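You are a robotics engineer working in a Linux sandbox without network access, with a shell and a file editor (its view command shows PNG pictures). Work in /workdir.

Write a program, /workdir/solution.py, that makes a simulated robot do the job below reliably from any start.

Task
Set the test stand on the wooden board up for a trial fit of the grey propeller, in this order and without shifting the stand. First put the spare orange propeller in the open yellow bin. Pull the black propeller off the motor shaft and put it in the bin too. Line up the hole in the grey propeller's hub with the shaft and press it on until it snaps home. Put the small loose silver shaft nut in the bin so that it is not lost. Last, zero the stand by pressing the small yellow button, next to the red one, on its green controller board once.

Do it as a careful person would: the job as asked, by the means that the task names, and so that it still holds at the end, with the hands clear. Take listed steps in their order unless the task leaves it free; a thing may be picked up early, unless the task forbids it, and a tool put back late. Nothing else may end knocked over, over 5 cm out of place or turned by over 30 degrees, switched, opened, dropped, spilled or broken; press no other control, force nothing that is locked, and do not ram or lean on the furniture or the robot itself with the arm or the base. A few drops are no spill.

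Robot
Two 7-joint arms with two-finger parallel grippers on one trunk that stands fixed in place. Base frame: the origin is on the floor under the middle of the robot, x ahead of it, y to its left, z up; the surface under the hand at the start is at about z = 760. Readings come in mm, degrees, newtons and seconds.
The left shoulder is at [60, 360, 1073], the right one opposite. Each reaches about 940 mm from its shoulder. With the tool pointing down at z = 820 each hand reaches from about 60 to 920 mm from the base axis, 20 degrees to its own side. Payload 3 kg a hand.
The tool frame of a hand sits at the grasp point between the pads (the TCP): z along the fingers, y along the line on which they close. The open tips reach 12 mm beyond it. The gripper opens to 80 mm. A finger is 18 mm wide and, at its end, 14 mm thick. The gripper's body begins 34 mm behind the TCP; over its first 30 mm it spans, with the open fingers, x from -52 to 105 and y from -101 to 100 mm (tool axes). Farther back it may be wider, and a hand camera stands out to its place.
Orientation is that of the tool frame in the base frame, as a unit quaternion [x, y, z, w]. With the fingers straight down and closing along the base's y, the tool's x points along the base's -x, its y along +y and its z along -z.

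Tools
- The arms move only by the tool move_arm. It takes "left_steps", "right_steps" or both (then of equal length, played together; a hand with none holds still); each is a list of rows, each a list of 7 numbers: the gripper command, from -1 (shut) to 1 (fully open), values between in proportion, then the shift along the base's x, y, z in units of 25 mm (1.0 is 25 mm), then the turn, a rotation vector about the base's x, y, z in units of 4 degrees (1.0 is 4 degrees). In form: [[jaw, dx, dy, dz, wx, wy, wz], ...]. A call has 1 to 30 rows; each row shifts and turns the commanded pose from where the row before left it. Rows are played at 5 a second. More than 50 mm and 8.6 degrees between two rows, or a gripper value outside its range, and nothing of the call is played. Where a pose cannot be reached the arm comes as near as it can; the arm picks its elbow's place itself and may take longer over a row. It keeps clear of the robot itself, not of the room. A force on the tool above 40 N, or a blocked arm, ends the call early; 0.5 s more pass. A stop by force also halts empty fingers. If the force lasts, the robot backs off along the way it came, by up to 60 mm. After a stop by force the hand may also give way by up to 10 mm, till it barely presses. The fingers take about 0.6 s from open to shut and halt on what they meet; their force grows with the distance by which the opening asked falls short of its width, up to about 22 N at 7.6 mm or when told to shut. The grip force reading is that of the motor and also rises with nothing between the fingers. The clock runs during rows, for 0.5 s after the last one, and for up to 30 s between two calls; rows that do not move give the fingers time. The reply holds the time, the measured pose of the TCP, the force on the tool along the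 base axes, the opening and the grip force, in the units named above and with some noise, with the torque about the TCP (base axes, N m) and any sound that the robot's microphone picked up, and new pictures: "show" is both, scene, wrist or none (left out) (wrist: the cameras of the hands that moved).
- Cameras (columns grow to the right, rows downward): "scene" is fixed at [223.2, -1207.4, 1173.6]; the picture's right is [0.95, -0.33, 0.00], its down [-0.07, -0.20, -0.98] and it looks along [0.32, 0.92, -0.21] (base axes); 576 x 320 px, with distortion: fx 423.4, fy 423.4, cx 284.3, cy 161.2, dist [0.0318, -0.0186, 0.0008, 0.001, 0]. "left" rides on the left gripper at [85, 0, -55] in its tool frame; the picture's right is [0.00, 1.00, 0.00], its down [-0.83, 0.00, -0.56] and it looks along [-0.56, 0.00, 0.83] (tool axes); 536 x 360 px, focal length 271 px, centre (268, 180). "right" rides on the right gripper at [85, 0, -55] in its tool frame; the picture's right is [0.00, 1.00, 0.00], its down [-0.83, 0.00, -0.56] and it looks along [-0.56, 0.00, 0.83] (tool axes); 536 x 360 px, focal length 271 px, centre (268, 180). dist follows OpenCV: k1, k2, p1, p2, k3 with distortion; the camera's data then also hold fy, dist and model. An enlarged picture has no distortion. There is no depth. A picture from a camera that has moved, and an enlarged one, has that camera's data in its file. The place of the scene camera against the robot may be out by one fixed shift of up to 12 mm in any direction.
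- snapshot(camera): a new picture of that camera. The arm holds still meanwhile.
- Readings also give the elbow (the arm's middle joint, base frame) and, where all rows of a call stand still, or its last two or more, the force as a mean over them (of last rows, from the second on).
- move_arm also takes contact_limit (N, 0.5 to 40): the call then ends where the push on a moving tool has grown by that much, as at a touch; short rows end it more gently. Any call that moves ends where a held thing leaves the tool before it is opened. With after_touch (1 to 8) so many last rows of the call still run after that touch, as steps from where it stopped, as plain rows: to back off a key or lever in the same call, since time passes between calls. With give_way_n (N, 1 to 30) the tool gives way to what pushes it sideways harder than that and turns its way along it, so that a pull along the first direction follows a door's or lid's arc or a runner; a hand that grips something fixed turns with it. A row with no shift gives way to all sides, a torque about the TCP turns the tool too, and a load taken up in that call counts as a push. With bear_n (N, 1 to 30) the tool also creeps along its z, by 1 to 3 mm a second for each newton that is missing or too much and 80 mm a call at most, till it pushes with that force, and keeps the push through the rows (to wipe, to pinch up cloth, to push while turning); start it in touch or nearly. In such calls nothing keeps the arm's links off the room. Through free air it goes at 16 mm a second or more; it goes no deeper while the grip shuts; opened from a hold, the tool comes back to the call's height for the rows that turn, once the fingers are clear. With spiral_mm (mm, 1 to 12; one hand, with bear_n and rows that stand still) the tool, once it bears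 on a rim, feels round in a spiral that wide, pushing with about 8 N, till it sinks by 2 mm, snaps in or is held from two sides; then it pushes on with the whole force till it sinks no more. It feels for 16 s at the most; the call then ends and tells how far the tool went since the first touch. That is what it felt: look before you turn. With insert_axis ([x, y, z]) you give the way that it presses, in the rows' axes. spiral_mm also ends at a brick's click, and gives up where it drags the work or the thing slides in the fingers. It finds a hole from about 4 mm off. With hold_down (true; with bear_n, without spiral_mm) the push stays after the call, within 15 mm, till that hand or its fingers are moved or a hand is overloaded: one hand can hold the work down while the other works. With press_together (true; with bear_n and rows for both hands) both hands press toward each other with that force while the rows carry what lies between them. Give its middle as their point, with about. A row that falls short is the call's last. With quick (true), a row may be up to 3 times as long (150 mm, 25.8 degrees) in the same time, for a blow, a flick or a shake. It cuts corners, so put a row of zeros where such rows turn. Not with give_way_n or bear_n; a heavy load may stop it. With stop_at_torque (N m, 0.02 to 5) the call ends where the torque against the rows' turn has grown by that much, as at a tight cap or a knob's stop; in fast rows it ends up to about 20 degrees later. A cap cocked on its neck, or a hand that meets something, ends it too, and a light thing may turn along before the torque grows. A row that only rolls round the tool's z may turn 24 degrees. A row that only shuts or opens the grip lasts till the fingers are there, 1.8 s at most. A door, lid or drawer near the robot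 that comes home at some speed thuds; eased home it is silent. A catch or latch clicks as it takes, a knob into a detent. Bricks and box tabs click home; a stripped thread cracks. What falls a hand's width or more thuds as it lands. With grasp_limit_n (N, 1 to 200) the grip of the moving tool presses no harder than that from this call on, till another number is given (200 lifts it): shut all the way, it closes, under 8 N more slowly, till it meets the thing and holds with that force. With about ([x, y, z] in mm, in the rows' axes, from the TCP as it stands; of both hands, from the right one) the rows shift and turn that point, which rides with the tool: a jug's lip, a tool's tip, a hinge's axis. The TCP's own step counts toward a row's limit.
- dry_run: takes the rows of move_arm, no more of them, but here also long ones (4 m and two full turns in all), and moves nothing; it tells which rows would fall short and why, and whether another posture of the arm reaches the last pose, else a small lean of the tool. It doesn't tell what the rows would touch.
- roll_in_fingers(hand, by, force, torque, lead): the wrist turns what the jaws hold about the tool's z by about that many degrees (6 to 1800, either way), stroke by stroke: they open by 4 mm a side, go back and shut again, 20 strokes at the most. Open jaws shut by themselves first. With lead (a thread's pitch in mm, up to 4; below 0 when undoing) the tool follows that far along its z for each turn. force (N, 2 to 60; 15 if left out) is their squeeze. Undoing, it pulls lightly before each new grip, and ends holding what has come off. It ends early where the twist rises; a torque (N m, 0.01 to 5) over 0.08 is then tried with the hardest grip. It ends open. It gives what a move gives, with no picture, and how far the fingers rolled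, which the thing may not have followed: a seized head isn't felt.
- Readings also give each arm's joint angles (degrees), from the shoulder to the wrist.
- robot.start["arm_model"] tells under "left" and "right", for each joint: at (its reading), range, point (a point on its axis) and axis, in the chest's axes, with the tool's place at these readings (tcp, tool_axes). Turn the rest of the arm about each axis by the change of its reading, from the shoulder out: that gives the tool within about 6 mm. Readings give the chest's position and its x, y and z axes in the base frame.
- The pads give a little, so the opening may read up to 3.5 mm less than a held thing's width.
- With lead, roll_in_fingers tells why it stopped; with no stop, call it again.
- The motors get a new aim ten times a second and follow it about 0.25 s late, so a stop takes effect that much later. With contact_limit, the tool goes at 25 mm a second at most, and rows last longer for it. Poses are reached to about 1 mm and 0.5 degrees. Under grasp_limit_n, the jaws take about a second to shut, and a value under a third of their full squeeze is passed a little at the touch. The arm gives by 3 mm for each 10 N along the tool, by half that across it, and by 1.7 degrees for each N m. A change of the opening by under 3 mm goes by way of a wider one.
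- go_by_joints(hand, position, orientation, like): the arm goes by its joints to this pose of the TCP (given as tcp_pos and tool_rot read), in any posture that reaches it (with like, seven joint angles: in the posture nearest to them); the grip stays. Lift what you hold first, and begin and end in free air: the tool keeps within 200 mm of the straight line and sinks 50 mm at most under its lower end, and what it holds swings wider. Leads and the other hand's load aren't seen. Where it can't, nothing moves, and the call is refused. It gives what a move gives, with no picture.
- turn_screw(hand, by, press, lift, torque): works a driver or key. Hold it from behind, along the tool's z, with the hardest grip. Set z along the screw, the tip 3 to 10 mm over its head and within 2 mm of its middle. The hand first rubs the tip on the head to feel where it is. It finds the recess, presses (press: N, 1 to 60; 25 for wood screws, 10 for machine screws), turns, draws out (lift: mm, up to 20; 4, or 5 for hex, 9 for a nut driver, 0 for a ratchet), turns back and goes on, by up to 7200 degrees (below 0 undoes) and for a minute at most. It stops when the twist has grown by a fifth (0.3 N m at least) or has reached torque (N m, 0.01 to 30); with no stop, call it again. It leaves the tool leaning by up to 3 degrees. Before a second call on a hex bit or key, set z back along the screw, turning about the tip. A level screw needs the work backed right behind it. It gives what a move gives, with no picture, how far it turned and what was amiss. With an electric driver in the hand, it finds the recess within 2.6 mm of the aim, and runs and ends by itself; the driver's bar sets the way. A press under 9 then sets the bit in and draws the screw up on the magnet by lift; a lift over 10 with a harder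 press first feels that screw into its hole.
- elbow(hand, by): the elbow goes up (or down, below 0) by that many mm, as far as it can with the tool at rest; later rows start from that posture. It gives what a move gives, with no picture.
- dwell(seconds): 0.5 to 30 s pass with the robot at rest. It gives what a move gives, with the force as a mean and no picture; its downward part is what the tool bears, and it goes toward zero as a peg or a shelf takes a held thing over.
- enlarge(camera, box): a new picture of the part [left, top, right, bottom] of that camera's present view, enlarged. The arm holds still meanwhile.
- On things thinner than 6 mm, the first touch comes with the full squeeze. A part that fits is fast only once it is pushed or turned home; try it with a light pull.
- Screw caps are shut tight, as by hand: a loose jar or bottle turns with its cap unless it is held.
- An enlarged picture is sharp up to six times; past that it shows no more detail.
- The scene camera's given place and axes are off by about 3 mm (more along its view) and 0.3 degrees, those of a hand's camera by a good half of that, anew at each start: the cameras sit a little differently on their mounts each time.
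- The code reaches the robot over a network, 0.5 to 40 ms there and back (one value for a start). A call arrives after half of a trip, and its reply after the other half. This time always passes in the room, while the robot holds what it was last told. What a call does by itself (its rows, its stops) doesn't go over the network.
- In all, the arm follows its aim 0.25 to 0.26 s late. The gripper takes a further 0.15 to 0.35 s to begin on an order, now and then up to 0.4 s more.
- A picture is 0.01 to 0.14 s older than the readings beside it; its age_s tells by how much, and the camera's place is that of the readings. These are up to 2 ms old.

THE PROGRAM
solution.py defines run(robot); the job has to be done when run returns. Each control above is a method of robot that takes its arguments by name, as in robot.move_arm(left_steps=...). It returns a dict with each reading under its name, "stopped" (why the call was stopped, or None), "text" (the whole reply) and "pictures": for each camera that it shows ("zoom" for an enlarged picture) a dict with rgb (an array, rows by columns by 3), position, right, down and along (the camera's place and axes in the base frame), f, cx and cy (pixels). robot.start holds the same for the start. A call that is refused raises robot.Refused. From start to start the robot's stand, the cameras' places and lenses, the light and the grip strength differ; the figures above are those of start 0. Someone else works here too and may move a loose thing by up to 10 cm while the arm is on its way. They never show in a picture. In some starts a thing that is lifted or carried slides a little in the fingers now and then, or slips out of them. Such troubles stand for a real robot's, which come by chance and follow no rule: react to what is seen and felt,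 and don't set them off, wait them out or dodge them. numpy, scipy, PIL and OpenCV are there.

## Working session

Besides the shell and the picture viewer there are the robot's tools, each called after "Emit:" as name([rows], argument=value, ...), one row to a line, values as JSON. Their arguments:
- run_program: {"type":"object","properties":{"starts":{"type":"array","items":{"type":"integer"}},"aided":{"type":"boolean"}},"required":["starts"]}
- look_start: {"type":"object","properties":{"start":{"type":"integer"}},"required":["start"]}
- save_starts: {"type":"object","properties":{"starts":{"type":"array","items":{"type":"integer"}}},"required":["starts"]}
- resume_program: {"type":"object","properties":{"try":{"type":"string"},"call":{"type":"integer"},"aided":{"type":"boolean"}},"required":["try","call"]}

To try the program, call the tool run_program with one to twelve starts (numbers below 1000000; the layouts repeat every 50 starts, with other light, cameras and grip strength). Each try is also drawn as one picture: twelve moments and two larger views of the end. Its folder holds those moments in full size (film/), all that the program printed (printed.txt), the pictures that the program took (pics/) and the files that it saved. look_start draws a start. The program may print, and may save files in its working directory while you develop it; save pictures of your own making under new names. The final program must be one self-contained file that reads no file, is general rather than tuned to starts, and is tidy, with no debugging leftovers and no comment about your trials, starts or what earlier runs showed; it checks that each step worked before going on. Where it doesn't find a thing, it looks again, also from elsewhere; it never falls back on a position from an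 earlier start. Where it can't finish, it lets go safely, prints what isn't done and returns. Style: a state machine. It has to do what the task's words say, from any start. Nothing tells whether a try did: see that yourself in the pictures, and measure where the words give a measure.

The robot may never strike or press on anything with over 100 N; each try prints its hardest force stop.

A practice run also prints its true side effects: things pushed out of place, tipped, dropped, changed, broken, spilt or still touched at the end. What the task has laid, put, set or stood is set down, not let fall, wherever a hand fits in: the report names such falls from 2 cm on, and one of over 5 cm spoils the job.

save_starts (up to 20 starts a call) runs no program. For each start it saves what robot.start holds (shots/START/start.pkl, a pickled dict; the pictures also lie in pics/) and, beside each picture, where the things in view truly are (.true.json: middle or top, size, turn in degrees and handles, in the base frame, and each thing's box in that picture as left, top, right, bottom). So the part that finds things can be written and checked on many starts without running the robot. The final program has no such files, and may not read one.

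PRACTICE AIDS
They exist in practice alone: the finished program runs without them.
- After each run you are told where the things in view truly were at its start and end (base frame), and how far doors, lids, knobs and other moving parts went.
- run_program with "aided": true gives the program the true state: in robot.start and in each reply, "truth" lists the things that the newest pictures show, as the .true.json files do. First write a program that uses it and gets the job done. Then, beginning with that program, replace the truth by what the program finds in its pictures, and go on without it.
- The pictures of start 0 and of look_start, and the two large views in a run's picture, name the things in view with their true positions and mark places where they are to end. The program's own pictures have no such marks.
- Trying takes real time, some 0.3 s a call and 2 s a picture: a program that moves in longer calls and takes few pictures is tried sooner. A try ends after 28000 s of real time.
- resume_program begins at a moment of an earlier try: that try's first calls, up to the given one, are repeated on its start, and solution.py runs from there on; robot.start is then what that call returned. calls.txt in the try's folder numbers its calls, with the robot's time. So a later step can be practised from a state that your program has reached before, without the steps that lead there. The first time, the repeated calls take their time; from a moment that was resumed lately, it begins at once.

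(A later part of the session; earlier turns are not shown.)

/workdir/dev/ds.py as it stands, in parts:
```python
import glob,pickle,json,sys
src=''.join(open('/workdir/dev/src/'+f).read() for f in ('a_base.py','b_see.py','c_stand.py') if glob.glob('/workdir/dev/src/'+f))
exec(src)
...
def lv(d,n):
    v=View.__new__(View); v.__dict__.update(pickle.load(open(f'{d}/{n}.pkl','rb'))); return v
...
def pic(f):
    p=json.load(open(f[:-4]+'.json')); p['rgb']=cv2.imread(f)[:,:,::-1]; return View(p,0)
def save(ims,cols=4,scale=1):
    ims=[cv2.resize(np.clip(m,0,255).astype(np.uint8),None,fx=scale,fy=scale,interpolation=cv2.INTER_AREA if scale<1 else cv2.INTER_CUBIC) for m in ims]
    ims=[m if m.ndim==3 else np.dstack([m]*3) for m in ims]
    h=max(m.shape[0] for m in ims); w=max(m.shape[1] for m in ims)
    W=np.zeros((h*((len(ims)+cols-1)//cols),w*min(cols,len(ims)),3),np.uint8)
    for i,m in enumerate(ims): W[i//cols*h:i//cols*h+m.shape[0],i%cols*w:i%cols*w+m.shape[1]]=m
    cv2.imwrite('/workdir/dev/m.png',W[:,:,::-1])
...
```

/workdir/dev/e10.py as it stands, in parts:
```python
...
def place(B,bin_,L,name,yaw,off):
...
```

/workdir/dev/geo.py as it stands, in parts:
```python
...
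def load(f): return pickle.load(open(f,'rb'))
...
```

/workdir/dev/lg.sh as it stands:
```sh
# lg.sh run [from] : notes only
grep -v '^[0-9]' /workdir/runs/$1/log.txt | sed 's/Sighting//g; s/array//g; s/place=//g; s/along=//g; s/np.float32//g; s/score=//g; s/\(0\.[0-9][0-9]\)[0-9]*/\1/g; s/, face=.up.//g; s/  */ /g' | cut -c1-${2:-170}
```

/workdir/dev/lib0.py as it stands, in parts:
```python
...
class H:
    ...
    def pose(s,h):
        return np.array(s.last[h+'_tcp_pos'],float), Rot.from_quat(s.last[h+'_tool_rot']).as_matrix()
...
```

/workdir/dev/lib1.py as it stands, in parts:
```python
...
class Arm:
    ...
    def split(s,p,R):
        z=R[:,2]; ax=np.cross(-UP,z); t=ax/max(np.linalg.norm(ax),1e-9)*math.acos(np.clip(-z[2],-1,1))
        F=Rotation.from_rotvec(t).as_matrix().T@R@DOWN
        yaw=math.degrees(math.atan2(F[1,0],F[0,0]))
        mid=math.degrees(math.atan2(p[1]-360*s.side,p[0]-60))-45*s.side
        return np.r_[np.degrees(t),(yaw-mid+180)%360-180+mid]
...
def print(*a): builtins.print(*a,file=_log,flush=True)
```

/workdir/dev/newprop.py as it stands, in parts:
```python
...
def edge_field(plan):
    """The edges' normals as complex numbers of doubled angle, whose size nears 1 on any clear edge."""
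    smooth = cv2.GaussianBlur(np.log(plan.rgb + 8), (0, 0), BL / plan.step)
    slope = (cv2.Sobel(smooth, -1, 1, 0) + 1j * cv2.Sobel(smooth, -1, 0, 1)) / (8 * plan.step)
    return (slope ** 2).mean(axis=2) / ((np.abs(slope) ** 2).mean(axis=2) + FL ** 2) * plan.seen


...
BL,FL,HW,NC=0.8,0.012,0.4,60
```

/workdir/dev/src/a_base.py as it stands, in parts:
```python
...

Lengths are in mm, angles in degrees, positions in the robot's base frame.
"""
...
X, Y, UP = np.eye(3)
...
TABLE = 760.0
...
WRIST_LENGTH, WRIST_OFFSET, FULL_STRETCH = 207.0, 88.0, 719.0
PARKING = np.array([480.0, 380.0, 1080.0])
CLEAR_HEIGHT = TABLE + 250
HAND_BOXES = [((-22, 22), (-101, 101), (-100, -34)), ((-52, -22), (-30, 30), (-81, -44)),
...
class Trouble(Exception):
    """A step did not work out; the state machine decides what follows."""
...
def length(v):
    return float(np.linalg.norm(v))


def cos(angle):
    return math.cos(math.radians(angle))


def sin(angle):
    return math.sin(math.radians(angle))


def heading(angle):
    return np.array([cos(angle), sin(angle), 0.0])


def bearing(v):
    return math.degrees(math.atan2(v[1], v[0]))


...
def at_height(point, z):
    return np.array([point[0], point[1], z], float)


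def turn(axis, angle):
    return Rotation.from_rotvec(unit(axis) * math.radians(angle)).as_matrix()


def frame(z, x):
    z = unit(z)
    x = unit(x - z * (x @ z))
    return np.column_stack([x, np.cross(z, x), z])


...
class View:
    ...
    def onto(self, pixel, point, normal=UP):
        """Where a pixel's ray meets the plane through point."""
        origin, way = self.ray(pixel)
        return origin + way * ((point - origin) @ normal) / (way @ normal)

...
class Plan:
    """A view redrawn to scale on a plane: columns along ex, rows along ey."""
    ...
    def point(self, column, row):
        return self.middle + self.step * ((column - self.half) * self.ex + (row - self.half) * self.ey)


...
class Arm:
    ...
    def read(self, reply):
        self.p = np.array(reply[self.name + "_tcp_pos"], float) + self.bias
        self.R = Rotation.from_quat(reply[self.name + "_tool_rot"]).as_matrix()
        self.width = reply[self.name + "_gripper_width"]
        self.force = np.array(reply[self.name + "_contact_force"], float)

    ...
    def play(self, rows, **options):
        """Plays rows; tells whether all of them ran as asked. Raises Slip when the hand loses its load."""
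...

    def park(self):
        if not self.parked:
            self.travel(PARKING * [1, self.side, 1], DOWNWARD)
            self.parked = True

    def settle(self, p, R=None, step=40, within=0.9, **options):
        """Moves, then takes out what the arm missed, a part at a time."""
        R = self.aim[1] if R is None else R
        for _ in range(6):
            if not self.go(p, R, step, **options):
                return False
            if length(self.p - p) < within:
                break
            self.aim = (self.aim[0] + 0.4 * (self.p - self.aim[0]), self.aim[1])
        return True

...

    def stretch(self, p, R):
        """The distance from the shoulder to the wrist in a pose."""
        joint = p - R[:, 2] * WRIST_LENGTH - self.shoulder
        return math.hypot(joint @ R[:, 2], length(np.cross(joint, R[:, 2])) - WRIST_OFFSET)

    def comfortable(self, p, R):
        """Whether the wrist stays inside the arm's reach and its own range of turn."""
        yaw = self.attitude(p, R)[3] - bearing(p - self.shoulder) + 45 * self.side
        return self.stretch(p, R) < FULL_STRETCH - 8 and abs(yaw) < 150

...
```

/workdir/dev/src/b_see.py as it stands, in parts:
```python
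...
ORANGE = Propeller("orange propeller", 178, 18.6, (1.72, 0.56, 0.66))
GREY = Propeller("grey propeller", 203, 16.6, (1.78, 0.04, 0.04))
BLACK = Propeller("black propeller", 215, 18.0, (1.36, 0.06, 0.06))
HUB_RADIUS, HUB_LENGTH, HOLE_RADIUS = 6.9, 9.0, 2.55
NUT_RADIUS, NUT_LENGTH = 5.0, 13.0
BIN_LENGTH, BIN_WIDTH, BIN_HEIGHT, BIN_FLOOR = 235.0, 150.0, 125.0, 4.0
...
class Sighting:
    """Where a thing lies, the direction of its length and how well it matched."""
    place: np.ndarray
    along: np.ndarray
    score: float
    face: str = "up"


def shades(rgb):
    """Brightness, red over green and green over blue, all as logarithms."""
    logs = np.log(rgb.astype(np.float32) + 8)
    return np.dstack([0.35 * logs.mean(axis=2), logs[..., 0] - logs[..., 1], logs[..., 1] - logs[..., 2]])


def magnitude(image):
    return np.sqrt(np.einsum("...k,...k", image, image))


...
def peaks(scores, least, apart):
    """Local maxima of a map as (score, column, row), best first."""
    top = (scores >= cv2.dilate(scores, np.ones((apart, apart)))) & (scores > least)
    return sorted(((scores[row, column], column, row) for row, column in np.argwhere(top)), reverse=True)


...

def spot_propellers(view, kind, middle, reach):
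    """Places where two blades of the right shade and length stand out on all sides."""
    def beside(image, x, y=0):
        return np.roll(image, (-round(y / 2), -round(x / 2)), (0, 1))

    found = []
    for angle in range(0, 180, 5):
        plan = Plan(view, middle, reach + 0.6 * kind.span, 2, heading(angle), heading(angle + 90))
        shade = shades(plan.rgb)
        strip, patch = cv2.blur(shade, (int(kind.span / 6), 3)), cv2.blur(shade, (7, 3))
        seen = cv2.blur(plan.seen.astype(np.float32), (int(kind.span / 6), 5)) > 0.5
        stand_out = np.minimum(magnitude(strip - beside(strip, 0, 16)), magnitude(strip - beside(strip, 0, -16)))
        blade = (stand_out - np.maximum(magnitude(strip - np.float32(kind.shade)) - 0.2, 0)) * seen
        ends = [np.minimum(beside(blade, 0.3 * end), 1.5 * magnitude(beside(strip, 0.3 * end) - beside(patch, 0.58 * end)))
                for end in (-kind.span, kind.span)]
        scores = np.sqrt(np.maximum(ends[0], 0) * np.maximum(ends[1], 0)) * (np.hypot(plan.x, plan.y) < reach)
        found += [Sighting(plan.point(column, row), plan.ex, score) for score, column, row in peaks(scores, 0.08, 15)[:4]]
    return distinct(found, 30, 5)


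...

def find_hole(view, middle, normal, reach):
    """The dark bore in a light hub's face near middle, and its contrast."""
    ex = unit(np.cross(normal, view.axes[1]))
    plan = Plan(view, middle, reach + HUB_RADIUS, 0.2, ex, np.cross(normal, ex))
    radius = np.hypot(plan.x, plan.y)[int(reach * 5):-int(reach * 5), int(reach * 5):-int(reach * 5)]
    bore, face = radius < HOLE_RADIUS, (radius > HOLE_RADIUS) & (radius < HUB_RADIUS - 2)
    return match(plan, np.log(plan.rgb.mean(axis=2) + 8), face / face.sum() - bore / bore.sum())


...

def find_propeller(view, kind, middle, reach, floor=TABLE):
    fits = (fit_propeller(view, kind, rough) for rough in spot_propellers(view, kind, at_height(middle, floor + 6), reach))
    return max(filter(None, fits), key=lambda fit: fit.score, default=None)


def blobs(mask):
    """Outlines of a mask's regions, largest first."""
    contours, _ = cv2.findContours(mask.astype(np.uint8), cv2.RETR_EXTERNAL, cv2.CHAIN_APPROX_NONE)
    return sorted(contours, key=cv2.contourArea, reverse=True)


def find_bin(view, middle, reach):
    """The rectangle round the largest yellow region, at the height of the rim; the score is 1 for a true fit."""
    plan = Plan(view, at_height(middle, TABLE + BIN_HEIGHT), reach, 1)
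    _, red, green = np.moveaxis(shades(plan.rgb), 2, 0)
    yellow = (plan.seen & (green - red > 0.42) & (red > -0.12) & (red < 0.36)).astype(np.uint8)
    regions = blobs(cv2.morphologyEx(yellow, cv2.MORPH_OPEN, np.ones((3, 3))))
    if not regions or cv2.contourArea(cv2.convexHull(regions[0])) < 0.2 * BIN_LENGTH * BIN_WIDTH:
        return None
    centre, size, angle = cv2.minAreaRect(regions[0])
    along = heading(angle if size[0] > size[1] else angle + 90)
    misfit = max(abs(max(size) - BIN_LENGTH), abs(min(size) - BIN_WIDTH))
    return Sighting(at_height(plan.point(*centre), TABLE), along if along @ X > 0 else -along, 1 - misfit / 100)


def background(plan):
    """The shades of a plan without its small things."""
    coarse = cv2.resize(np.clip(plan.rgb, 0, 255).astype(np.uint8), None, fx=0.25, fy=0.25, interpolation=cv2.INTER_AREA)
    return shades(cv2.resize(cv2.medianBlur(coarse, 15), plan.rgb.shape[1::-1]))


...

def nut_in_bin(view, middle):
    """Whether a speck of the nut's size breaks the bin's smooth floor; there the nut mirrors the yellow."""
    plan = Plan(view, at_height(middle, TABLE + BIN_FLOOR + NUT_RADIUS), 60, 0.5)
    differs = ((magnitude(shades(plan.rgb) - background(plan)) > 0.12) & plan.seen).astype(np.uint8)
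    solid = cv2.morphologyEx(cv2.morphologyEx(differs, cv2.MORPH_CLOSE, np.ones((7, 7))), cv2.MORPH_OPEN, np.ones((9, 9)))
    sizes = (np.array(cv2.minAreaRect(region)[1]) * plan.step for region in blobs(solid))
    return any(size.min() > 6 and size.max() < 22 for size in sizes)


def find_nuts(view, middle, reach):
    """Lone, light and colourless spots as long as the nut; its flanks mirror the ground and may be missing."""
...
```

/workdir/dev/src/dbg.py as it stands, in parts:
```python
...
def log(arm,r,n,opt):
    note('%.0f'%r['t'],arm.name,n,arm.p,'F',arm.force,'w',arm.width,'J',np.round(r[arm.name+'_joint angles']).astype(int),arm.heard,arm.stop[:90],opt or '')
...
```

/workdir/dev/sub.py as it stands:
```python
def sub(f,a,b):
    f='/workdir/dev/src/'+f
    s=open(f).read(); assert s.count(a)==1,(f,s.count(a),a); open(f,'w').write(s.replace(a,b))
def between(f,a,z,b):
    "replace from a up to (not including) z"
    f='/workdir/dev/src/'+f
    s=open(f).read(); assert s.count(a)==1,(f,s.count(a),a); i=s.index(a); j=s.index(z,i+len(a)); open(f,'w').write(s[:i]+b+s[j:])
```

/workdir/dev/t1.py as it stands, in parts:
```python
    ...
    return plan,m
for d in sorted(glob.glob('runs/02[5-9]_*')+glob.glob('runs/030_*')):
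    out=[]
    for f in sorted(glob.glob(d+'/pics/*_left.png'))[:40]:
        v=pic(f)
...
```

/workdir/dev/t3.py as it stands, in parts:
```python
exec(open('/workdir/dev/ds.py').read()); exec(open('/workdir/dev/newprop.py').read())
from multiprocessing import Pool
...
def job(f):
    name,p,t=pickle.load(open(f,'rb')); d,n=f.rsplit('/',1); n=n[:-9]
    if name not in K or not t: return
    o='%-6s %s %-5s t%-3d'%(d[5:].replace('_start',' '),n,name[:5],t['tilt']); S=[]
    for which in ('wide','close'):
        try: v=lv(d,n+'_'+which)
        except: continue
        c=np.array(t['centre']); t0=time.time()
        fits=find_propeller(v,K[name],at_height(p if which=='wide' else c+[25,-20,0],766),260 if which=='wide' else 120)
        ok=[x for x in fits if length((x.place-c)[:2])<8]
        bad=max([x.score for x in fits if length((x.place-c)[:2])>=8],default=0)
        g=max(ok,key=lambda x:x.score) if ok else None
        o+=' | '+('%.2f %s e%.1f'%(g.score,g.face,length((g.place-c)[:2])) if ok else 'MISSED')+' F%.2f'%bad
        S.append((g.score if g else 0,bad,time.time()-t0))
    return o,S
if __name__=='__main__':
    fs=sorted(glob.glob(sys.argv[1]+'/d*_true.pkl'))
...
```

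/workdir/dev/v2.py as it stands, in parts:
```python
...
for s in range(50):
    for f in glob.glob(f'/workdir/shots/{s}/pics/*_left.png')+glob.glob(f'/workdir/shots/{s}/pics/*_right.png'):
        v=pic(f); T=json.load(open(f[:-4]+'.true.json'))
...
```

```bash
cd /workdir; python - <<'E'
s=open('dev/newprop.py').read()
s=s.replace("""    return (slope ** 2).mean(axis=2) / ((np.abs(slope) ** 2).mean(axis=2) + FL ** 2) * plan.seen""","""    energy = (np.abs(slope) ** 2).mean(axis=2).astype(np.float32)
    return (slope ** 2).mean(axis=2) / (energy + MX * cv2.dilate(energy, np.ones((DI, DI))) + FL ** 2) * (1 + MX) * plan.seen""")
s+="MX,DI=0.3,9\n"
open('dev/newprop.py','w').write(s)
s=open('dev/t3.py').read()
s=s.replace("        g=max(ok","        B=max([x for x in fits if length((x.place-c)[:2])>=8],key=lambda x:x.score,default=None)\n        if bad>globals().get('BAD',9): print('   false',o[:20],which,B.place[:2],round(bearing(B.along)),round(B.score,2),B.face)\n        g=max(ok")
open('dev/t3.py','w').write(s)
E
python dev/t3.py 'runs/033_*' BAD=0.75; for a in MX=0.1 MX=1 FL=0.008 "MX=0.1;FL=0.02"; do echo $a; python dev/t3.py 'runs/033_*' SHOW=0 "$a"; done
```

```text
033 10 d1 orang t2   | 0.74 (35, 0.15, 0.49) e3.0 F0.57 | 0.79 (0, 0.15, 0.52) e1.9 F0.44
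033 10 d2 black t180 | 0.79 (180, 0.12, 0.65) e0.4 F0.49 | 0.88 (180, 0.12, 0.58) e0.4 F0.44
033 10 d3 grey  t179 | 0.93 (180, 0.09, 0.54) e1.1 F0.72 | 0.96 (180, 0.09, 0.55) e0.4 F0.63
033 12 d1 orang t175 | 0.92 (180, 0.06, 0.47) e1.7 F0.46 | 1.00 (180, 0.04, 0.51) e0.9 F0.46
033 12 d2 black t3   | 0.92 (0, 0.12, 0.49) e0.6 F0.66 | 0.95 (0, 0.12, 0.51) e1.0 F0.42
033 13 d1 orang t10  | 0.83 (35, 0.04, 0.35) e1.2 F0.57 | 0.85 (35, 0.06, 0.44) e1.0 F0.44
033 13 d2 black t180 | 0.86 (180, 0.09, 0.52) e0.4 F0.46 | 0.88 (180, 0.04, 0.51) e0.4 F0.42
033 13 d3 black t3   | 0.86 (0, 0.19, 0.47) e0.9 F0.43 | 0.86 (0, 0.15, 0.45) e1.0 F0.46
033 13 d4 grey  t0   | 0.78 (0, 0.06, 0.5) e0.6 F0.47 | 0.95 (0, 0.07, 0.53) e0.6 F0.48
033 13 d5 grey  t0   | 0.95 (0, 0.04, 0.5) e1.7 F0.48 | 0.95 (0, 0.05, 0.51) e1.6 F0.39
033 14 d1 orang t2   | 0.83 (35, 0.11, 0.51) e1.3 F0.62 | 0.89 (0, 0.08, 0.45) e0.4 F0.46
033 14 d2 black t180 | 0.81 (180, 0.09, 0.73) e0.7 F0.52 | 0.83 (180, 0.08, 0.57) e1.1 F0.46
033 14 d3 grey  t153 | 0.52 (70, 0.3, 0.48) e3.6 F0.59 | 0.53 (-35, 0.08, 0.26) e0.6 F0.54
033 8  d1 orang t175 | 0.79 (180, 0.12, 0.32) e0.4 F0.33 | 0.89 (180, 0.09, 0.33) e0.6 F0.42
033 8  d2 black t180 | 0.77 (180, 0.09, 0.36) e1.1 F0.62 | 0.70 (180, 0.09, 0.38) e0.6 F0.55
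033 8  d3 grey  t0   | 0.95 (0, 0.07, 0.55) e0.6 F0.63 | 0.98 (0, 0.06, 0.51) e0.6 F0.59
033 9  d1 orang t24  | 0.77 (-70, 0.14, 0.3) e1.6 F0.59 | 0.68 (70, 0.19, 0.43) e1.0 F0.41
033 9  d2 black t67  | 0.61 (70, 0.06, 0.22) e0.9 F0.44 | MISSED F0.46
033 9  d3 grey  t176 | 0.92 (180, 0.07, 0.55) e1.6 F0.49 | 0.77 (180, 0.03, 0.5) e1.6 F0.44
033 9  d4 grey  t38  | MISSED F0.75 | 0.81 (-35, 0.04, 0.17) e1.8 F0.67
true [0.   0.   0.52 0.53 0.61 0.68 0.7  0.74 0.77 0.77] false [0.75 0.72 0.67 0.66 0.63 0.63] time 1.606010913848877
MX=0.1
true [0.   0.67 0.7  0.72 0.72 0.77 0.81 0.84 0.85 0.86] false [0.84 0.83 0.8  0.73 0.73 0.71] time 1.6681995391845703
MX=1
true [0.   0.   0.43 0.44 0.5  0.56 0.61 0.62 0.63 0.64] false [0.66 0.61 0.56 0.56 0.55 0.55] time 1.4371483325958252
FL=0.008
true [0.   0.48 0.53 0.57 0.61 0.69 0.7  0.75 0.77 0.78] false [0.75 0.73 0.69 0.68 0.64 0.63] time 1.4276182651519775
MX=0.1;FL=0.02
true [0.   0.66 0.7  0.71 0.71 0.75 0.77 0.77 0.79 0.81] false [0.82 0.82 0.78 0.72 0.7  0.68] time 1.4828367233276367
```

```bash
cd /workdir; cat > dev/newprop.py <<'E'
def blade_edges(kind, roll):
    """Points on the blades' four edges and the normals there, as complex numbers, for a propeller rolled about its length."""
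    share, stations = np.linspace(0.14, 0.95, 18), [0.1, 0.2, 0.3, 0.5, 0.7, 0.9, 1.0]
    middle = np.interp(share, stations, [0, 0.4, 1, 1.9, 1.1, -0.8, -1.4]) * -cos(roll)
    half = np.interp(share, stations, [0.36, 0.45, 0.71, 1, 0.97, 0.67, 0.2]) * kind.chord / 2
    pitch = np.interp(share, [0.3, 1], [0.6, 0.18])
    points = np.array([end * (share * kind.span / 2 + 1j * (middle + side * np.maximum(half * width, 1)))
                       for end in (1, -1) for width in [abs(cos(roll) - end * sin(roll) * pitch)] for side in (1, -1)])
    return points, 1j * np.exp(1j * np.angle(np.gradient(points, axis=1)))


class Edges(Plan):
    """A plan of the table with the direction of its edges, however faint. Its places are complex numbers."""

    def __init__(self, view, middle, reach):
        super().__init__(view, at_height(middle, TABLE + 6), reach, 0.7)
        smooth = cv2.GaussianBlur(np.log(self.rgb + 8), (0, 0), 1.15)
        slope = cv2.Sobel(smooth, -1, 1, 0) + 1j * cv2.Sobel(smooth, -1, 0, 1)
        energy = (np.abs(slope) ** 2).mean(axis=2)
        faint = 0.0045 + MX * cv2.dilate(energy, np.ones((9, 9)))
        self.normals = (slope ** 2).mean(axis=2) / (energy + faint) * self.seen  # at twice their angle
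        self.shade = shades(self.rgb)
        around = (np.arange(-14, 15) + 1j * np.arange(-14, 15)[:, None]) * self.step
        ring = sum(np.exp(-(np.abs(around) - radius) ** 2) for radius in (HUB_RADIUS, HOLE_RADIUS))
        ring = ring / ring.sum() * np.exp(2j * np.angle(around))
        self.hubs = sum(cv2.filter2D(part(self.normals), -1, part(ring)) for part in (np.real, np.imag))

    def at(self, image, places):
        return image[np.rint(places.imag / self.step).astype(int) + self.half, np.rint(places.real / self.step).astype(int) + self.half]

    def fit(self, kind, hubs, angles, roll):
        """The best fit of a propeller's outline among hub places and angles; its weakest edge counts most."""
        points, normals = (np.exp(1j * np.radians(angles))[:, None, None] * part for part in blade_edges(kind, roll))
        points = hubs[:, None, None, None] + points
        seen = self.at(self.seen, points)
        edges = ((self.at(self.normals, points) * np.conj(normals) ** 2).real.sum(axis=-1) + 0.5) / (seen.sum(axis=-1) + 2)
        scores = 0.35 * (edges.mean(axis=-1) + edges.min(axis=-1)) + 0.3 * self.at(self.hubs, hubs)[:, None]
        best = np.unravel_index(scores.argmax(), scores.shape)
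        inside = (points[best][::2] + points[best][1::2]) / 2
        own = np.median(self.at(self.shade, inside[self.at(self.seen, inside)]), axis=0) if seen[best].mean() > 0.3 else 0
        off = length(own - np.array(kind.shade))
        place = self.middle + [hubs[best[0]].real, hubs[best[0]].imag, 0]
        return Sighting(place, heading(angles[best[1]]), scores[best] - 2 * max(off - 0.25, 0), (roll, round(off, 2)))


def find_propeller(view, kind, middle, reach):
    """Tries the propeller's outline on everything that looks like a hub."""
    plan = Edges(view, middle, reach + kind.span / 2 + 8)
    hubs = [complex(*(plan.point(column, row) - plan.middle)[:2])
            for _, column, row in peaks(plan.hubs * (np.hypot(plan.x, plan.y) < reach), 0.12, 11)[:80]]
    rough = [plan.fit(kind, np.array([hub]), np.arange(180), roll) for hub in hubs for roll in (0, 180, 70, -70)]
    shifts = (np.arange(-3, 4) + 1j * np.arange(-3, 4)[:, None]).ravel() * plan.step
    fits = [plan.fit(kind, complex(*(guess.place - plan.middle)[:2]) + shifts, bearing(guess.along) + np.arange(-2, 2.1, 0.5), roll)
            for guess in distinct(rough, 4, 4) for roll in (0, 180, 35, -35, 70, -70)]
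    return max(fits, key=lambda fit: fit.score, default=None)
MX=0.03
E
cat > dev/t4.py <<'E'
exec(open('/workdir/dev/ds.py').read()); exec(open('/workdir/dev/newprop.py').read())
from multiprocessing import Pool
cv2.setNumThreads(1)
for a in sys.argv[1:]: exec(a)
def job(f):
    v=pic(f); c=v.onto(v.centre,UP*766); out=[]
    for k in (ORANGE,GREY,BLACK):
        s=find_propeller(v,k,c,min(260,0.6*(v.origin[2]-760)))
        if s and s.score>0.4:
            P=Plan(v,s.place,112,1.4,s.along,np.cross(UP,s.along))
            out.append((k.name[0],s.score,s.face,f,s.place,np.clip((P.rgb[64:97]/255)**.7*255,0,255).astype(np.uint8)))
    return out
if __name__=='__main__':
    fs=[]
    for d in sorted(glob.glob('runs/030_*')+glob.glob('runs/033_*')):
        last=[]
        for f in sorted(glob.glob(d+'/pics/*_left.png')+glob.glob(d+'/pics/*_right.png')):
            p=json.load(open(f[:-4]+'.json'))
            if p['along'][2]<-0.85 and p['position'][2]>860 and all(length(np.subtract(p['position'],q))>25 for q in last):
                fs.append(f); last.append(p['position'])
    print(len(fs))
    with Pool(2) as P: R=sum(P.map(job,fs),[])
    pickle.dump(R,open('dev/t4.pkl','wb'))
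E
cat > dev/t5.py <<'E'
exec(open('/workdir/dev/ds.py').read())
R=pickle.load(open('dev/t4.pkl','rb')); lo,hi=float(sys.argv[1]),float(sys.argv[2]); ims=[]
for k in 'ogb':
    r=sorted([x for x in R if x[0]==k],key=lambda x:-x[1]); print(k,len(r),np.histogram([x[1] for x in r],np.arange(.4,1.01,.05))[0])
    for x in r:
        if lo<x[1]<hi:
            im=np.vstack([np.zeros((11,161,3),np.uint8),x[5]]); cv2.putText(im,'%s %.2f %s %s'%(k,x[1],x[2],x[3].split('start')[1].replace('/pics/',':')[:-9]),(0,9),0,.32,(0,255,0),1); ims.append(im)
save(ims[:160],8)
E
time python dev/t4.py; python dev/t5.py 0.5 0.72
```

```text
230
o 107 [ 5  3  1 11 21 16 27 23  0  0  0  0]
g 146 [ 9 14 10 16 26 25 18 26  2  0  0  0]
b 81 [22 13 11  7  5 10 11  2  0  0  0  0]
real	5m9.133s
user	9m1.838s
sys	0m58.437s
```

View /workdir/dev/m.png

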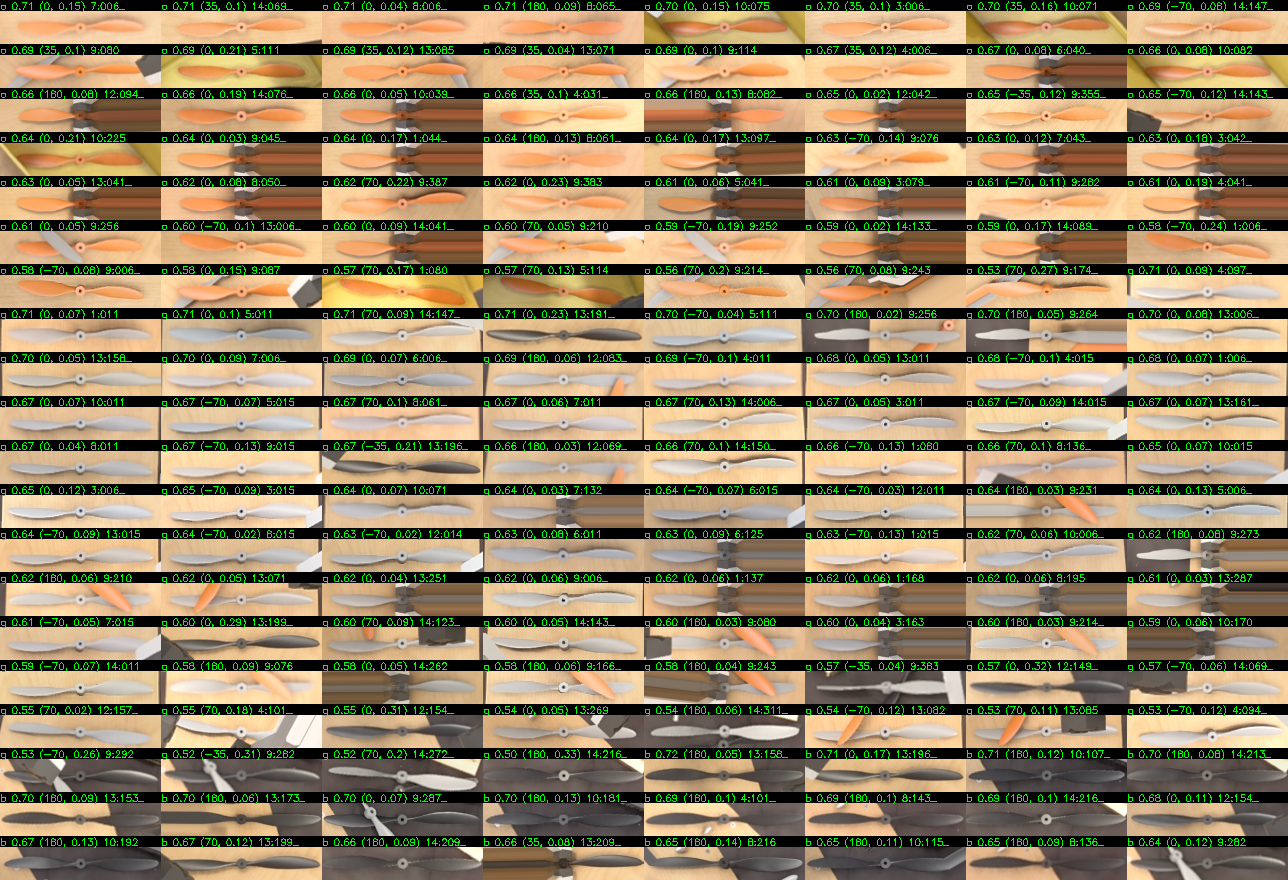

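```bash
cd /workdir; sed -i "s/if lo<x\[1\]<hi:/if lo<x[1]<(hi if k=='b' else 0.5):/" dev/t5.py; python dev/t5.py 0.42 0.63
```

```text
o 107 [ 5  3  1 11 21 16 27 23  0  0  0  0]
g 146 [ 9 14 10 16 26 25 18 26  2  0  0  0]
b 81 [22 13 11  7  5 10 11  2  0  0  0  0]
```

View /workdir/dev/m.png

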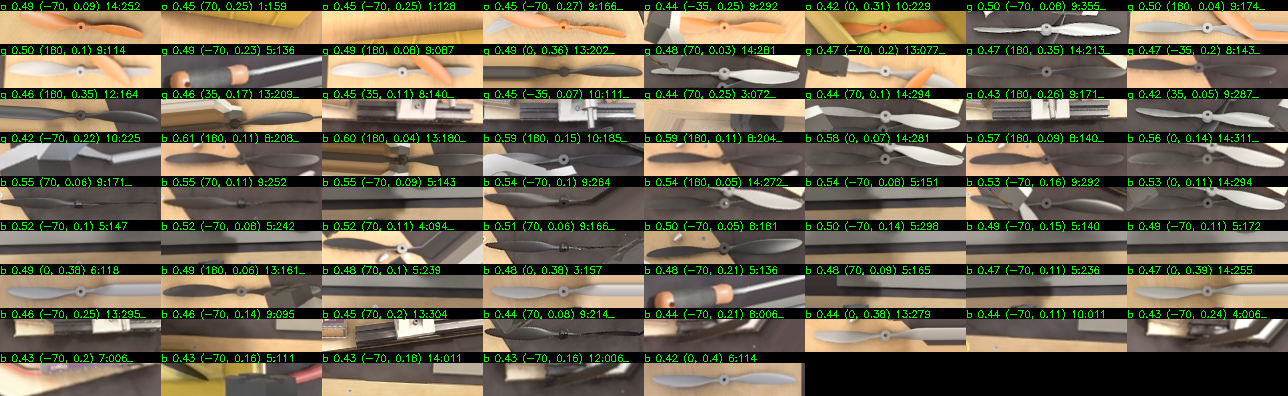

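```bash
cd /workdir; bash dev/lg.sh 033_start13 150 | sed -n '/fetch_nut/,$p' | head -8; for s in 9 10 14; do bash dev/lg.sh 033_start$s 130 | sed -n '/fetch_nut/,$p' | grep -E 'close|near|LANDED|seen' | head -9; done; ls runs/033_start13/pics | grep png | sed -n '/29[0-9]_\|30[0-9]_\|31[0-9]_/p' | tr '\n' ' '
```

```text
>>>> fetch_nut nut
close look []
TROUBLE fetch_nut the left arm was stopped (out of reach)
>>>> recover nut
TROUBLE recover the left arm was stopped (out of reach)
close look [(([ 543.2, -121. , 766. ]), ([ 1. , -0.1, 0. ]), np.float64(0.97))]
near [(([ 547.2, -120.8, 766. ]), ([ 1., -0., 0.]), np.float64(0.94))]
LANDED 5 shaft nut ([542.0, -118.0, 765.0], -98.0, 90, [760.0, 770.0])
close look [(([ 542. , -118.8, 766. ]), ([ 1. , -0.1, 0. ]), np.float64(0.99))]
near [(([ 545.7, -119.3, 766. ]), ([ 1. , -0.1, 0. ]), np.float64(0.89))]
LANDED 6 shaft nut ([513.0, 149.0, 765.0], -84.0, 90, [758.0, 772.0])
close look [(([ 593.8, -170.2, 766. ]), ([1., 0., 0.]), np.float64(0.95))]
near [(([ 594.5, -169.8, 766. ]), ([ 1., -0., 0.]), np.float64(0.90))]
LANDED 4 shaft nut ([524.0, 31.0, 765.0], -49.0, 90, [759.0, 771.0])
close look []
close look []
close look []
close look []
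close look [(([ 593.8, -170.5, 766. ]), ([ 1. , -0.1, 0. ]), np.float64(0.94))]
near [(([ 596.4, -170.5, 766. ]), ([ 1., -0., 0.]), np.float64(0.96))]
LANDED 4 shaft nut ([496.0, 241.0, 771.0], 130.0, 0, [764.0, 777.0])
nut not seen in bin
295_right.png 296_right.png 299_right.png 304_left.png 308_left.png 314_left.png 318_zoom.png 
```

```bash
cd /workdir; python - <<'E'
exec(open('/workdir/dev/ds.py').read())
ims=[]
for d,n in (('9','d6'),('10','d4'),('14','d4')):
    d='runs/033_start'+d
    name,p,t=pickle.load(open(f'{d}/{n}_true.pkl','rb')); c=np.array(t['centre'])
    for w in ('wide','close'):
        v=lv(d,n+'_'+w); P=Plan(v,c,50,0.5,Y,X); ims.append(P.rgb)
        print(d,w,[(s.place[:2],round(s.score,2)) for s in find_nuts(v,c,60)],nut_in_bin(v,c))
save(ims,6,1)
E
grep -A12 'LANDED 4' runs/033_start10/log.txt | cut -c1-110
```

```text
runs/033_start9 wide [(array([512.52, 148.  ]), np.float64(0.97)), (array([574.25, 136.75]), np.float64(0.55))] True
runs/033_start9 close [(array([513.3, 147.9]), np.float64(0.93))] True
runs/033_start10 wide [(array([522.43,  30.26]), np.float64(0.98))] True
runs/033_start10 close [(array([522.5 ,  30.25]), np.float64(0.92))] True
runs/033_start14 wide [] False
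runs/033_start14 close [] False
LANDED 4 shaft nut ([524.0, 31.0, 765.0], -49.0, 90, [759.0, 771.0])
378 left 8 [562.8  31.2 920.5] F [-0.1  0.2 -1.2] w 24.3 J [-113  -54  123   81   49  104    5]   
>>>> check_nut nut
380 left 7 [602.3  32.  965.2] F [-0.9  0.8  0.7] w 24.3 J [-122  -57  123   66   50  112    8]   
383 left 14 [ 479.7  380.7 1079. ] F [0.2 0.3 0.5] w 24.3 J [-64 -40  54 139  33  71 -30]   
```

View /workdir/dev/m.png

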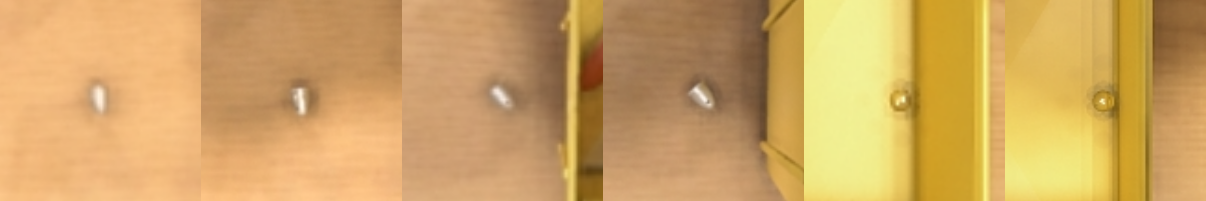

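```bash
cd /workdir; python - <<'E'
exec(open('/workdir/dev/ds.py').read())
S=pickle.load(open(sorted(glob.glob('shots/*/start.pkl'))[0],'rb')); M=S['arm_model']['left']
J=M['joints'] if 'joints' in M else M
print([ (j['range']) for j in J])
def fk(q):
    T=np.eye(4); out=[]
    for j,a in zip(J,q):
        p,ax=np.array(j['point']),np.array(j['axis'])
        out.append((T[:3,:3]@p+T[:3,3]+[0,0,1073],T[:3,:3]@ax))
        R=turn(ax,a-j['at']); D=np.eye(4); D[:3,:3]=R; D[:3,3]=p-R@p; T=T@D
    return out,T[:3,:3]@np.array(M['tcp'])+T[:3,3]+[0,0,1073]
for q in ([16,47,17,97,-85,21,-87],[28,64,0,59,93,37,-64],[-8,54,46,94,87,17,-91]):
    o,t=fk(q); print('tcp',t.round(),'elbow',o[3][0].round(),'wrist',o[5][0].round(),'j6 axis',o[5][1],'j7',o[6][0].round())
E
```

```text
Traceback (most recent call last):
  File "<stdin>", line 4, in <module>
TypeError: string indices must be integers, not 'str'
```

```bash
cd /workdir; python - <<'E'
exec(open('/workdir/dev/ds.py').read())
S=pickle.load(open(sorted(glob.glob('shots/*/start.pkl'))[0],'rb')); M=S['arm_model']['left']
J=M['joints'] if 'joints' in M else M
if 'joints' not in M: J=[v for k,v in M.items() if isinstance(v,dict) and 'at' in v]
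if isinstance(J,dict): J=list(J.values())
print(list(M.keys()),[ (j['range']) for j in J])
def fk(q):
    T=np.eye(4); out=[]
    for j,a in zip(J,q):
        p,ax=np.array(j['point']),np.array(j['axis'])
        out.append((T[:3,:3]@p+T[:3,3]+[0,0,1073],T[:3,:3]@ax))
        R=turn(ax,a-j['at']); D=np.eye(4); D[:3,:3]=R; D[:3,3]=p-R@p; T=T@D
    return out,T[:3,:3]@np.array(M['tcp'])+T[:3,3]+[0,0,1073]
for q in ([16,47,17,97,-85,21,-87],[28,64,0,59,93,37,-64],[-8,54,46,94,87,17,-91]):
    o,t=fk(q); print('tcp',t.round(),'elbow',o[3][0].round(),'wrist',o[5][0].round(),'j6 axis',o[5][1],'j7',o[6][0].round())
E
```

```text
['at', 'range', 'point', 'axis', 'slides', 'tcp', 'tool_axes'] []Traceback (most recent call last):
  File "<stdin>", line 15, in <module>
IndexError: list index out of range
```

```bash
cd /workdir; cat > dev/fk.py <<'E'
S=pickle.load(open(sorted(glob.glob('/workdir/shots/*/start.pkl'))[0],'rb'))
def fk(q,side='left'):
    M=S['arm_model'][side]; T=np.eye(4); out=[]
    for p,ax,at,a in zip(np.array(M['point']),np.array(M['axis']),M['at'],q):
        out.append((T[:3,:3]@p+T[:3,3]+[0,0,1073],T[:3,:3]@ax))
        R=turn(ax,a-at); D=np.eye(4); D[:3,:3]=R; D[:3,3]=p-R@p; T=T@D
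    return out,T[:3,:3]@np.array(M['tcp'])+T[:3,3]+[0,0,1073]
E
python - <<'E'
exec(open('/workdir/dev/ds.py').read()); exec(open('/workdir/dev/fk.py').read())
print(S['arm_model']['left']['range'])
for q in ([16,47,17,97,-85,21,-87],[28,64,0,59,93,37,-64],[-8,54,46,94,87,17,-91]):
    o,t=fk(q); print('tcp',t.round(),'elbow',o[3][0].round(),'wrist',o[5][0].round(),'j6 axis',o[5][1],'j7',o[6][0].round())
E
```

```text
[[-164.0, 164.0], [-99.0, 99.0], [-164.0, 164.0], [6.0, 174.0], [-164.0, 164.0], [-33.0, 179.0], [-209.0, 119.0]]
tcp [665. -33. 808.] elbow [ 327.  258. 1231.] wrist [566.  71. 981.] j6 axis [ 0.8  -0.18  0.57] j7 [609. -25. 891.]
tcp [804. -97. 881.] elbow [ 343.  210. 1137.] wrist [667.  37. 997.] j6 axis [-0.5   0.21 -0.84] j7 [772. -12. 922.]
tcp [704. -37. 879.] elbow [ 355.  342. 1212.] wrist [ 595.   93. 1027.] j6 axis [-0.82 -0.03 -0.58] j7 [672.  48. 920.]
```

```bash
cd /workdir/dev/src; python - <<'E'
exec(open('/workdir/dev/sub.py').read())
# ---------------- base
between('a_base.py','    def park(self):','    def settle','''    def park(self):
        """Goes up and then by the joints to the side, which also unwinds the arm."""
        if self.parked:
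            return
        self.play(self.rows(self.aim, (at_height(self.aim[0], max(self.aim[0][2], CLEAR_HEIGHT)), self.aim[1]), 40))
        if self.p[2] < CLEAR_HEIGHT - 50:
            raise Trouble(f"the {self.name} hand cannot rise")
        place = PARKING * [1, self.side, 1]
        self.read(self.robot.go_by_joints(hand=self.name, position=place.tolist(), orientation=[0, 1, 0, 0], like=AT_REST))
        note("parked", self.name, self.p)  #DBG
        self.aim, self.parked = (self.p, self.R), True

''')
sub('a_base.py','''CLEAR_HEIGHT =''','''AT_REST = [0, -23, 0, 141, 0, 62, 0]
CLEAR_HEIGHT =''')
between('a_base.py','    def stretch(self','    def comfortable','''    def wrist(self, p, R):
        """About where the wrist is in a pose."""
        joint = p - R[:, 2] * WRIST_LENGTH
        return joint + WRIST_OFFSET * frame(R[:, 2], self.shoulder - joint)[:, 0]

    def stretch(self, p, R):
        return length(self.wrist(p, R) - self.shoulder)

''')
# ---------------- see
between('b_see.py','def spot_propellers','def find_hole','''def blade_edges(kind, roll):
    """Points on the blades' four edges and the normals there, seen from above with the propeller rolled about its length."""
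    share, stations = np.linspace(0.14, 0.95, 18), [0.1, 0.2, 0.3, 0.5, 0.7, 0.9, 1.0]
    middle = np.interp(share, stations, [0, 0.4, 1, 1.9, 1.1, -0.8, -1.4]) * -cos(roll)
    half = np.interp(share, stations, [0.36, 0.45, 0.71, 1, 0.97, 0.67, 0.2]) * kind.chord / 2
    pitch = np.interp(share, [0.3, 1], [0.6, 0.18])
    halves = {end: np.maximum(half * abs(cos(roll) - end * sin(roll) * pitch), 1) for end in (1, -1)}
    points = np.array([end * (share * kind.span / 2 + 1j * (middle + side * halves[end])) for end in halves for side in (1, -1)])
    return points, 1j * np.exp(1j * np.angle(np.gradient(points, axis=1)))


class Edges(Plan):
    """A plan of the table with the direction of its edges, however faint. Its places are complex numbers."""

    def __init__(self, view, middle, reach):
        super().__init__(view, at_height(middle, TABLE + 6), reach, 0.7)
        self.shade = shades(self.rgb)
        smooth = cv2.GaussianBlur(np.log(self.rgb + 8), (0, 0), 1.15)
        slope = cv2.Sobel(smooth, -1, 1, 0) + 1j * cv2.Sobel(smooth, -1, 0, 1)
        energy = (np.abs(slope) ** 2).mean(axis=2)
        faint = 0.0045 + 0.03 * cv2.dilate(energy, np.ones((9, 9)))
        self.normals = (slope ** 2).mean(axis=2) / (energy + faint) * self.seen  # at twice their angle
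        around = (np.arange(-14, 15) + 1j * np.arange(-14, 15)[:, None]) * self.step
        rings = sum(np.exp(-(np.abs(around) - radius) ** 2) for radius in (HUB_RADIUS, HOLE_RADIUS))
        rings = rings / rings.sum() * np.exp(2j * np.angle(around))
        self.hubs = sum(cv2.filter2D(part(self.normals), -1, part(rings)) for part in (np.real, np.imag))

    def flat(self, point):
        return complex(*(point - self.middle)[:2])

    def at(self, image, places):
        rows, columns = (np.rint(part / self.step).astype(int) + self.half for part in (places.imag, places.real))
        return image[rows, columns]

    def fit(self, kind, hubs, angles, roll):
        """The best fit of a propeller among hub places and angles: by its hub, its edges, the weakest most, and its shade."""
        points, normals = (np.exp(1j * np.radians(angles))[:, None, None] * part for part in blade_edges(kind, roll))
        points = hubs[:, None, None, None] + points
        seen = self.at(self.seen, points)
        edges = ((self.at(self.normals, points) * np.conj(normals) ** 2).real.sum(axis=-1) + 0.5) / (seen.sum(axis=-1) + 2)
        scores = 0.35 * (edges.mean(axis=-1) + edges.min(axis=-1)) + 0.3 * self.at(self.hubs, hubs)[:, None]
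        hub, angle = np.unravel_index(scores.argmax(), scores.shape)
        inside = (points[hub, angle, ::2] + points[hub, angle, 1::2]) / 2
        shown = self.at(self.shade, inside[self.at(self.seen, inside)])
        off_shade = length(np.median(shown, axis=0) - kind.shade) if len(shown) > 10 else 1
        return Sighting(self.middle + [hubs[hub].real, hubs[hub].imag, 0], heading(angles[angle]),
                        scores[hub, angle] - 2 * max(off_shade - 0.2, 0))


def find_propeller(view, kind, middle, reach):
    """Tries the propeller's outline on everything that looks like a hub."""
    plan = Edges(view, middle, reach + kind.span / 2 + 8)
    hubs = peaks(plan.hubs * (np.hypot(plan.x, plan.y) < reach), 0.12, 11)[:80]
    guesses = [plan.fit(kind, np.array([plan.flat(plan.point(column, row))]), np.arange(180), roll)
               for _, column, row in hubs for roll in (0, 180, 70, -70)]
    shifts = (np.arange(-3, 4) + 1j * np.arange(-3, 4)[:, None]).ravel() * plan.step
    fits = [plan.fit(kind, plan.flat(guess.place) + shifts, bearing(guess.along) + np.arange(-2, 2.1, 0.5), roll)
            for guess in distinct(guesses, 4, 4) for roll in (0, 180, 35, -35, 70, -70)]
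    best = max(fits, key=lambda fit: fit.score, default=None)
    if best is None or best.score < 0.47:
        return None
    contrast, hole = find_hole(view, best.place + 3 * UP, UP, 3)
    if contrast > 0.15:
        best.place = hole - 3 * UP
    return best


''')
between('b_see.py','''def find_propeller(view, kind, middle, reach, floor=TABLE):''','def blobs','')
sub('b_see.py','''    score: float
    face: str = "up"
''','''    score: float
''')
between('b_see.py','def find_bin','    regions = blobs(cv2.morphologyEx(yellow','''def is_yellow(rgb):
    _, red, green = np.moveaxis(shades(rgb), 2, 0)
    return (green - red > 0.42) & (red > -0.12) & (red < 0.36)


def find_bin(view, middle, reach):
    """The rectangle round the largest yellow region, at the height of the rim; the score is 1 for a true fit."""
    plan = Plan(view, at_height(middle, TABLE + BIN_HEIGHT), reach, 1)
    yellow = (plan.seen & is_yellow(plan.rgb)).astype(np.uint8)
''')
sub('b_see.py','def background(plan):','''def bin_has_moved(view, box):
    """Whether the bin's outline fits a picture from close by clearly better somewhere else."""
    pixels = np.argwhere(view.clear[::10, ::10]) * 10
    yellow = is_yellow(view.rgb)[tuple(pixels.T)]
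    ways = np.column_stack([(pixels[:, ::-1] - view.centre) / view.f, np.ones(len(pixels))]) @ view.axes
    drops = view.origin[2] - TABLE - np.linspace(0, BIN_HEIGHT, 8)
    hits = view.origin + drops[:, None, None] * ways / np.maximum(-ways[:, 2:], 0.01) - box.place
    ahead, aside = hits @ box.along, hits @ np.cross(UP, box.along)

    def misfit(x, y):
        return np.mean(yellow != ((np.abs(ahead - x) < BIN_LENGTH / 2) & (np.abs(aside - y) < BIN_WIDTH / 2)).any(axis=0))

    fits = [(misfit(x, y), math.hypot(x, y) > 15) for x in range(-120, 121, 10) for y in range(-120, 121, 10)]
    note("bin misfit", min(fit for fit, far in fits if far), min(fit for fit, far in fits if not far))  #DBG
    return min(fit for fit, far in fits if far) < min(fit for fit, far in fits if not far) - 0.01


def background(plan):''')
between('b_see.py','def nut_in_bin','    solid = cv2','''def nut_in_bin(view, box):
    """Whether a speck of the nut's size breaks the bin's smooth floor; there the nut mirrors the yellow."""
    plan = Plan(view, box.place + (BIN_FLOOR + NUT_RADIUS) * UP, BIN_LENGTH / 2, 0.5, box.along, np.cross(UP, box.along))
    inside = plan.seen & (np.abs(plan.x) < BIN_LENGTH / 2 - 25) & (np.abs(plan.y) < BIN_WIDTH / 2 - 8)
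    differs = ((magnitude(shades(plan.rgb) - background(plan)) > 0.12) & inside).astype(np.uint8)
''')
E
cd /workdir; cat > dev/t6.py <<'E'
exec(open('/workdir/dev/ds.py').read())
def note(*a): globals().update(L=a[1:])
for d in sorted(glob.glob('runs/030_*')+glob.glob('runs/033_start1[03]')):
    box=None; out=[]
    for f in sorted(glob.glob(d+'/pics/*_left.png'))[:22]:
        v=pic(f)
        if box is None and abs(v.origin[2]-1160)<6 and v.axes[2,2]<-.99:
            b=find_bin(v,v.origin,260); box=b if b and b.score>.9 else None
        elif box and v.origin[2]<1000 and length((v.origin-box.place)[:2])<200:
            r=[]
            for sh in ([0,0,0],[25,0,0],[-25,0,0],[0,25,0],[0,-25,0]):
                m=bin_has_moved(v,Sighting(box.place+sh,box.along,1)); r.append(round(L[1]-L[0],3))
            out.append((int(v.origin[2]),r))
    print(d[5:],str(out[:3]).replace('np.float64',''))
E
python dev/t6.py
```

```text
030_start1 [(935, [(-0.079), (0.092), (0.052), (0.099), (0.07)]), (911, [(-0.049), (0.153), (0.048), (0.031), (0.109)]), (870, [(0.033), (0.033), (0.02), (0.022), (0.053)])]
030_start3 [(935, [(-0.054), (0.113), (0.037), (0.094), (0.059)]), (910, [(-0.067), (0.172), (0.029), (0.048), (0.097)]), (871, [(0.031), (0.033), (0.021), (0.022), (0.049)])]
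030_start4 [(935, [(-0.061), (0.112), (0.05), (0.084), (0.069)]), (910, [(-0.054), (0.156), (0.053), (0.015), (0.106)]), (870, [(0.033), (0.032), (0.021), (0.021), (0.054)])]
030_start5 [(935, [(-0.059), (0.106), (0.048), (0.116), (0.072)]), (910, [(-0.069), (0.152), (0.059), (0.038), (0.108)]), (872, [(0.028), (0.029), (0.02), (0.02), (0.045)])]
030_start6 [(934, [(-0.056), (0.109), (0.046), (0.076), (0.093)]), (910, [(-0.032), (0.178), (0.011), (0.022), (0.164)]), (872, [(0.028), (0.028), (0.019), (0.019), (0.047)])]
030_start7 [(936, [(-0.092), (0.075), (0.054), (0.095), (0.072)]), (910, [(-0.066), (0.122), (0.058), (0.031), (0.129)]), (869, [(0.033), (0.034), (0.022), (0.022), (0.054)])]
033_start10 [(870, [(0.033), (0.032), (0.021), (0.021), (0.054)])]
033_start13 [(934, [(-0.054), (0.086), (0.04), (0.156), (0.062)]), (910, [(-0.043), (0.136), (0.041), (0.073), (0.098)]), (869, [(0.034), (0.032), (0.023), (0.023), (0.054)])]
```

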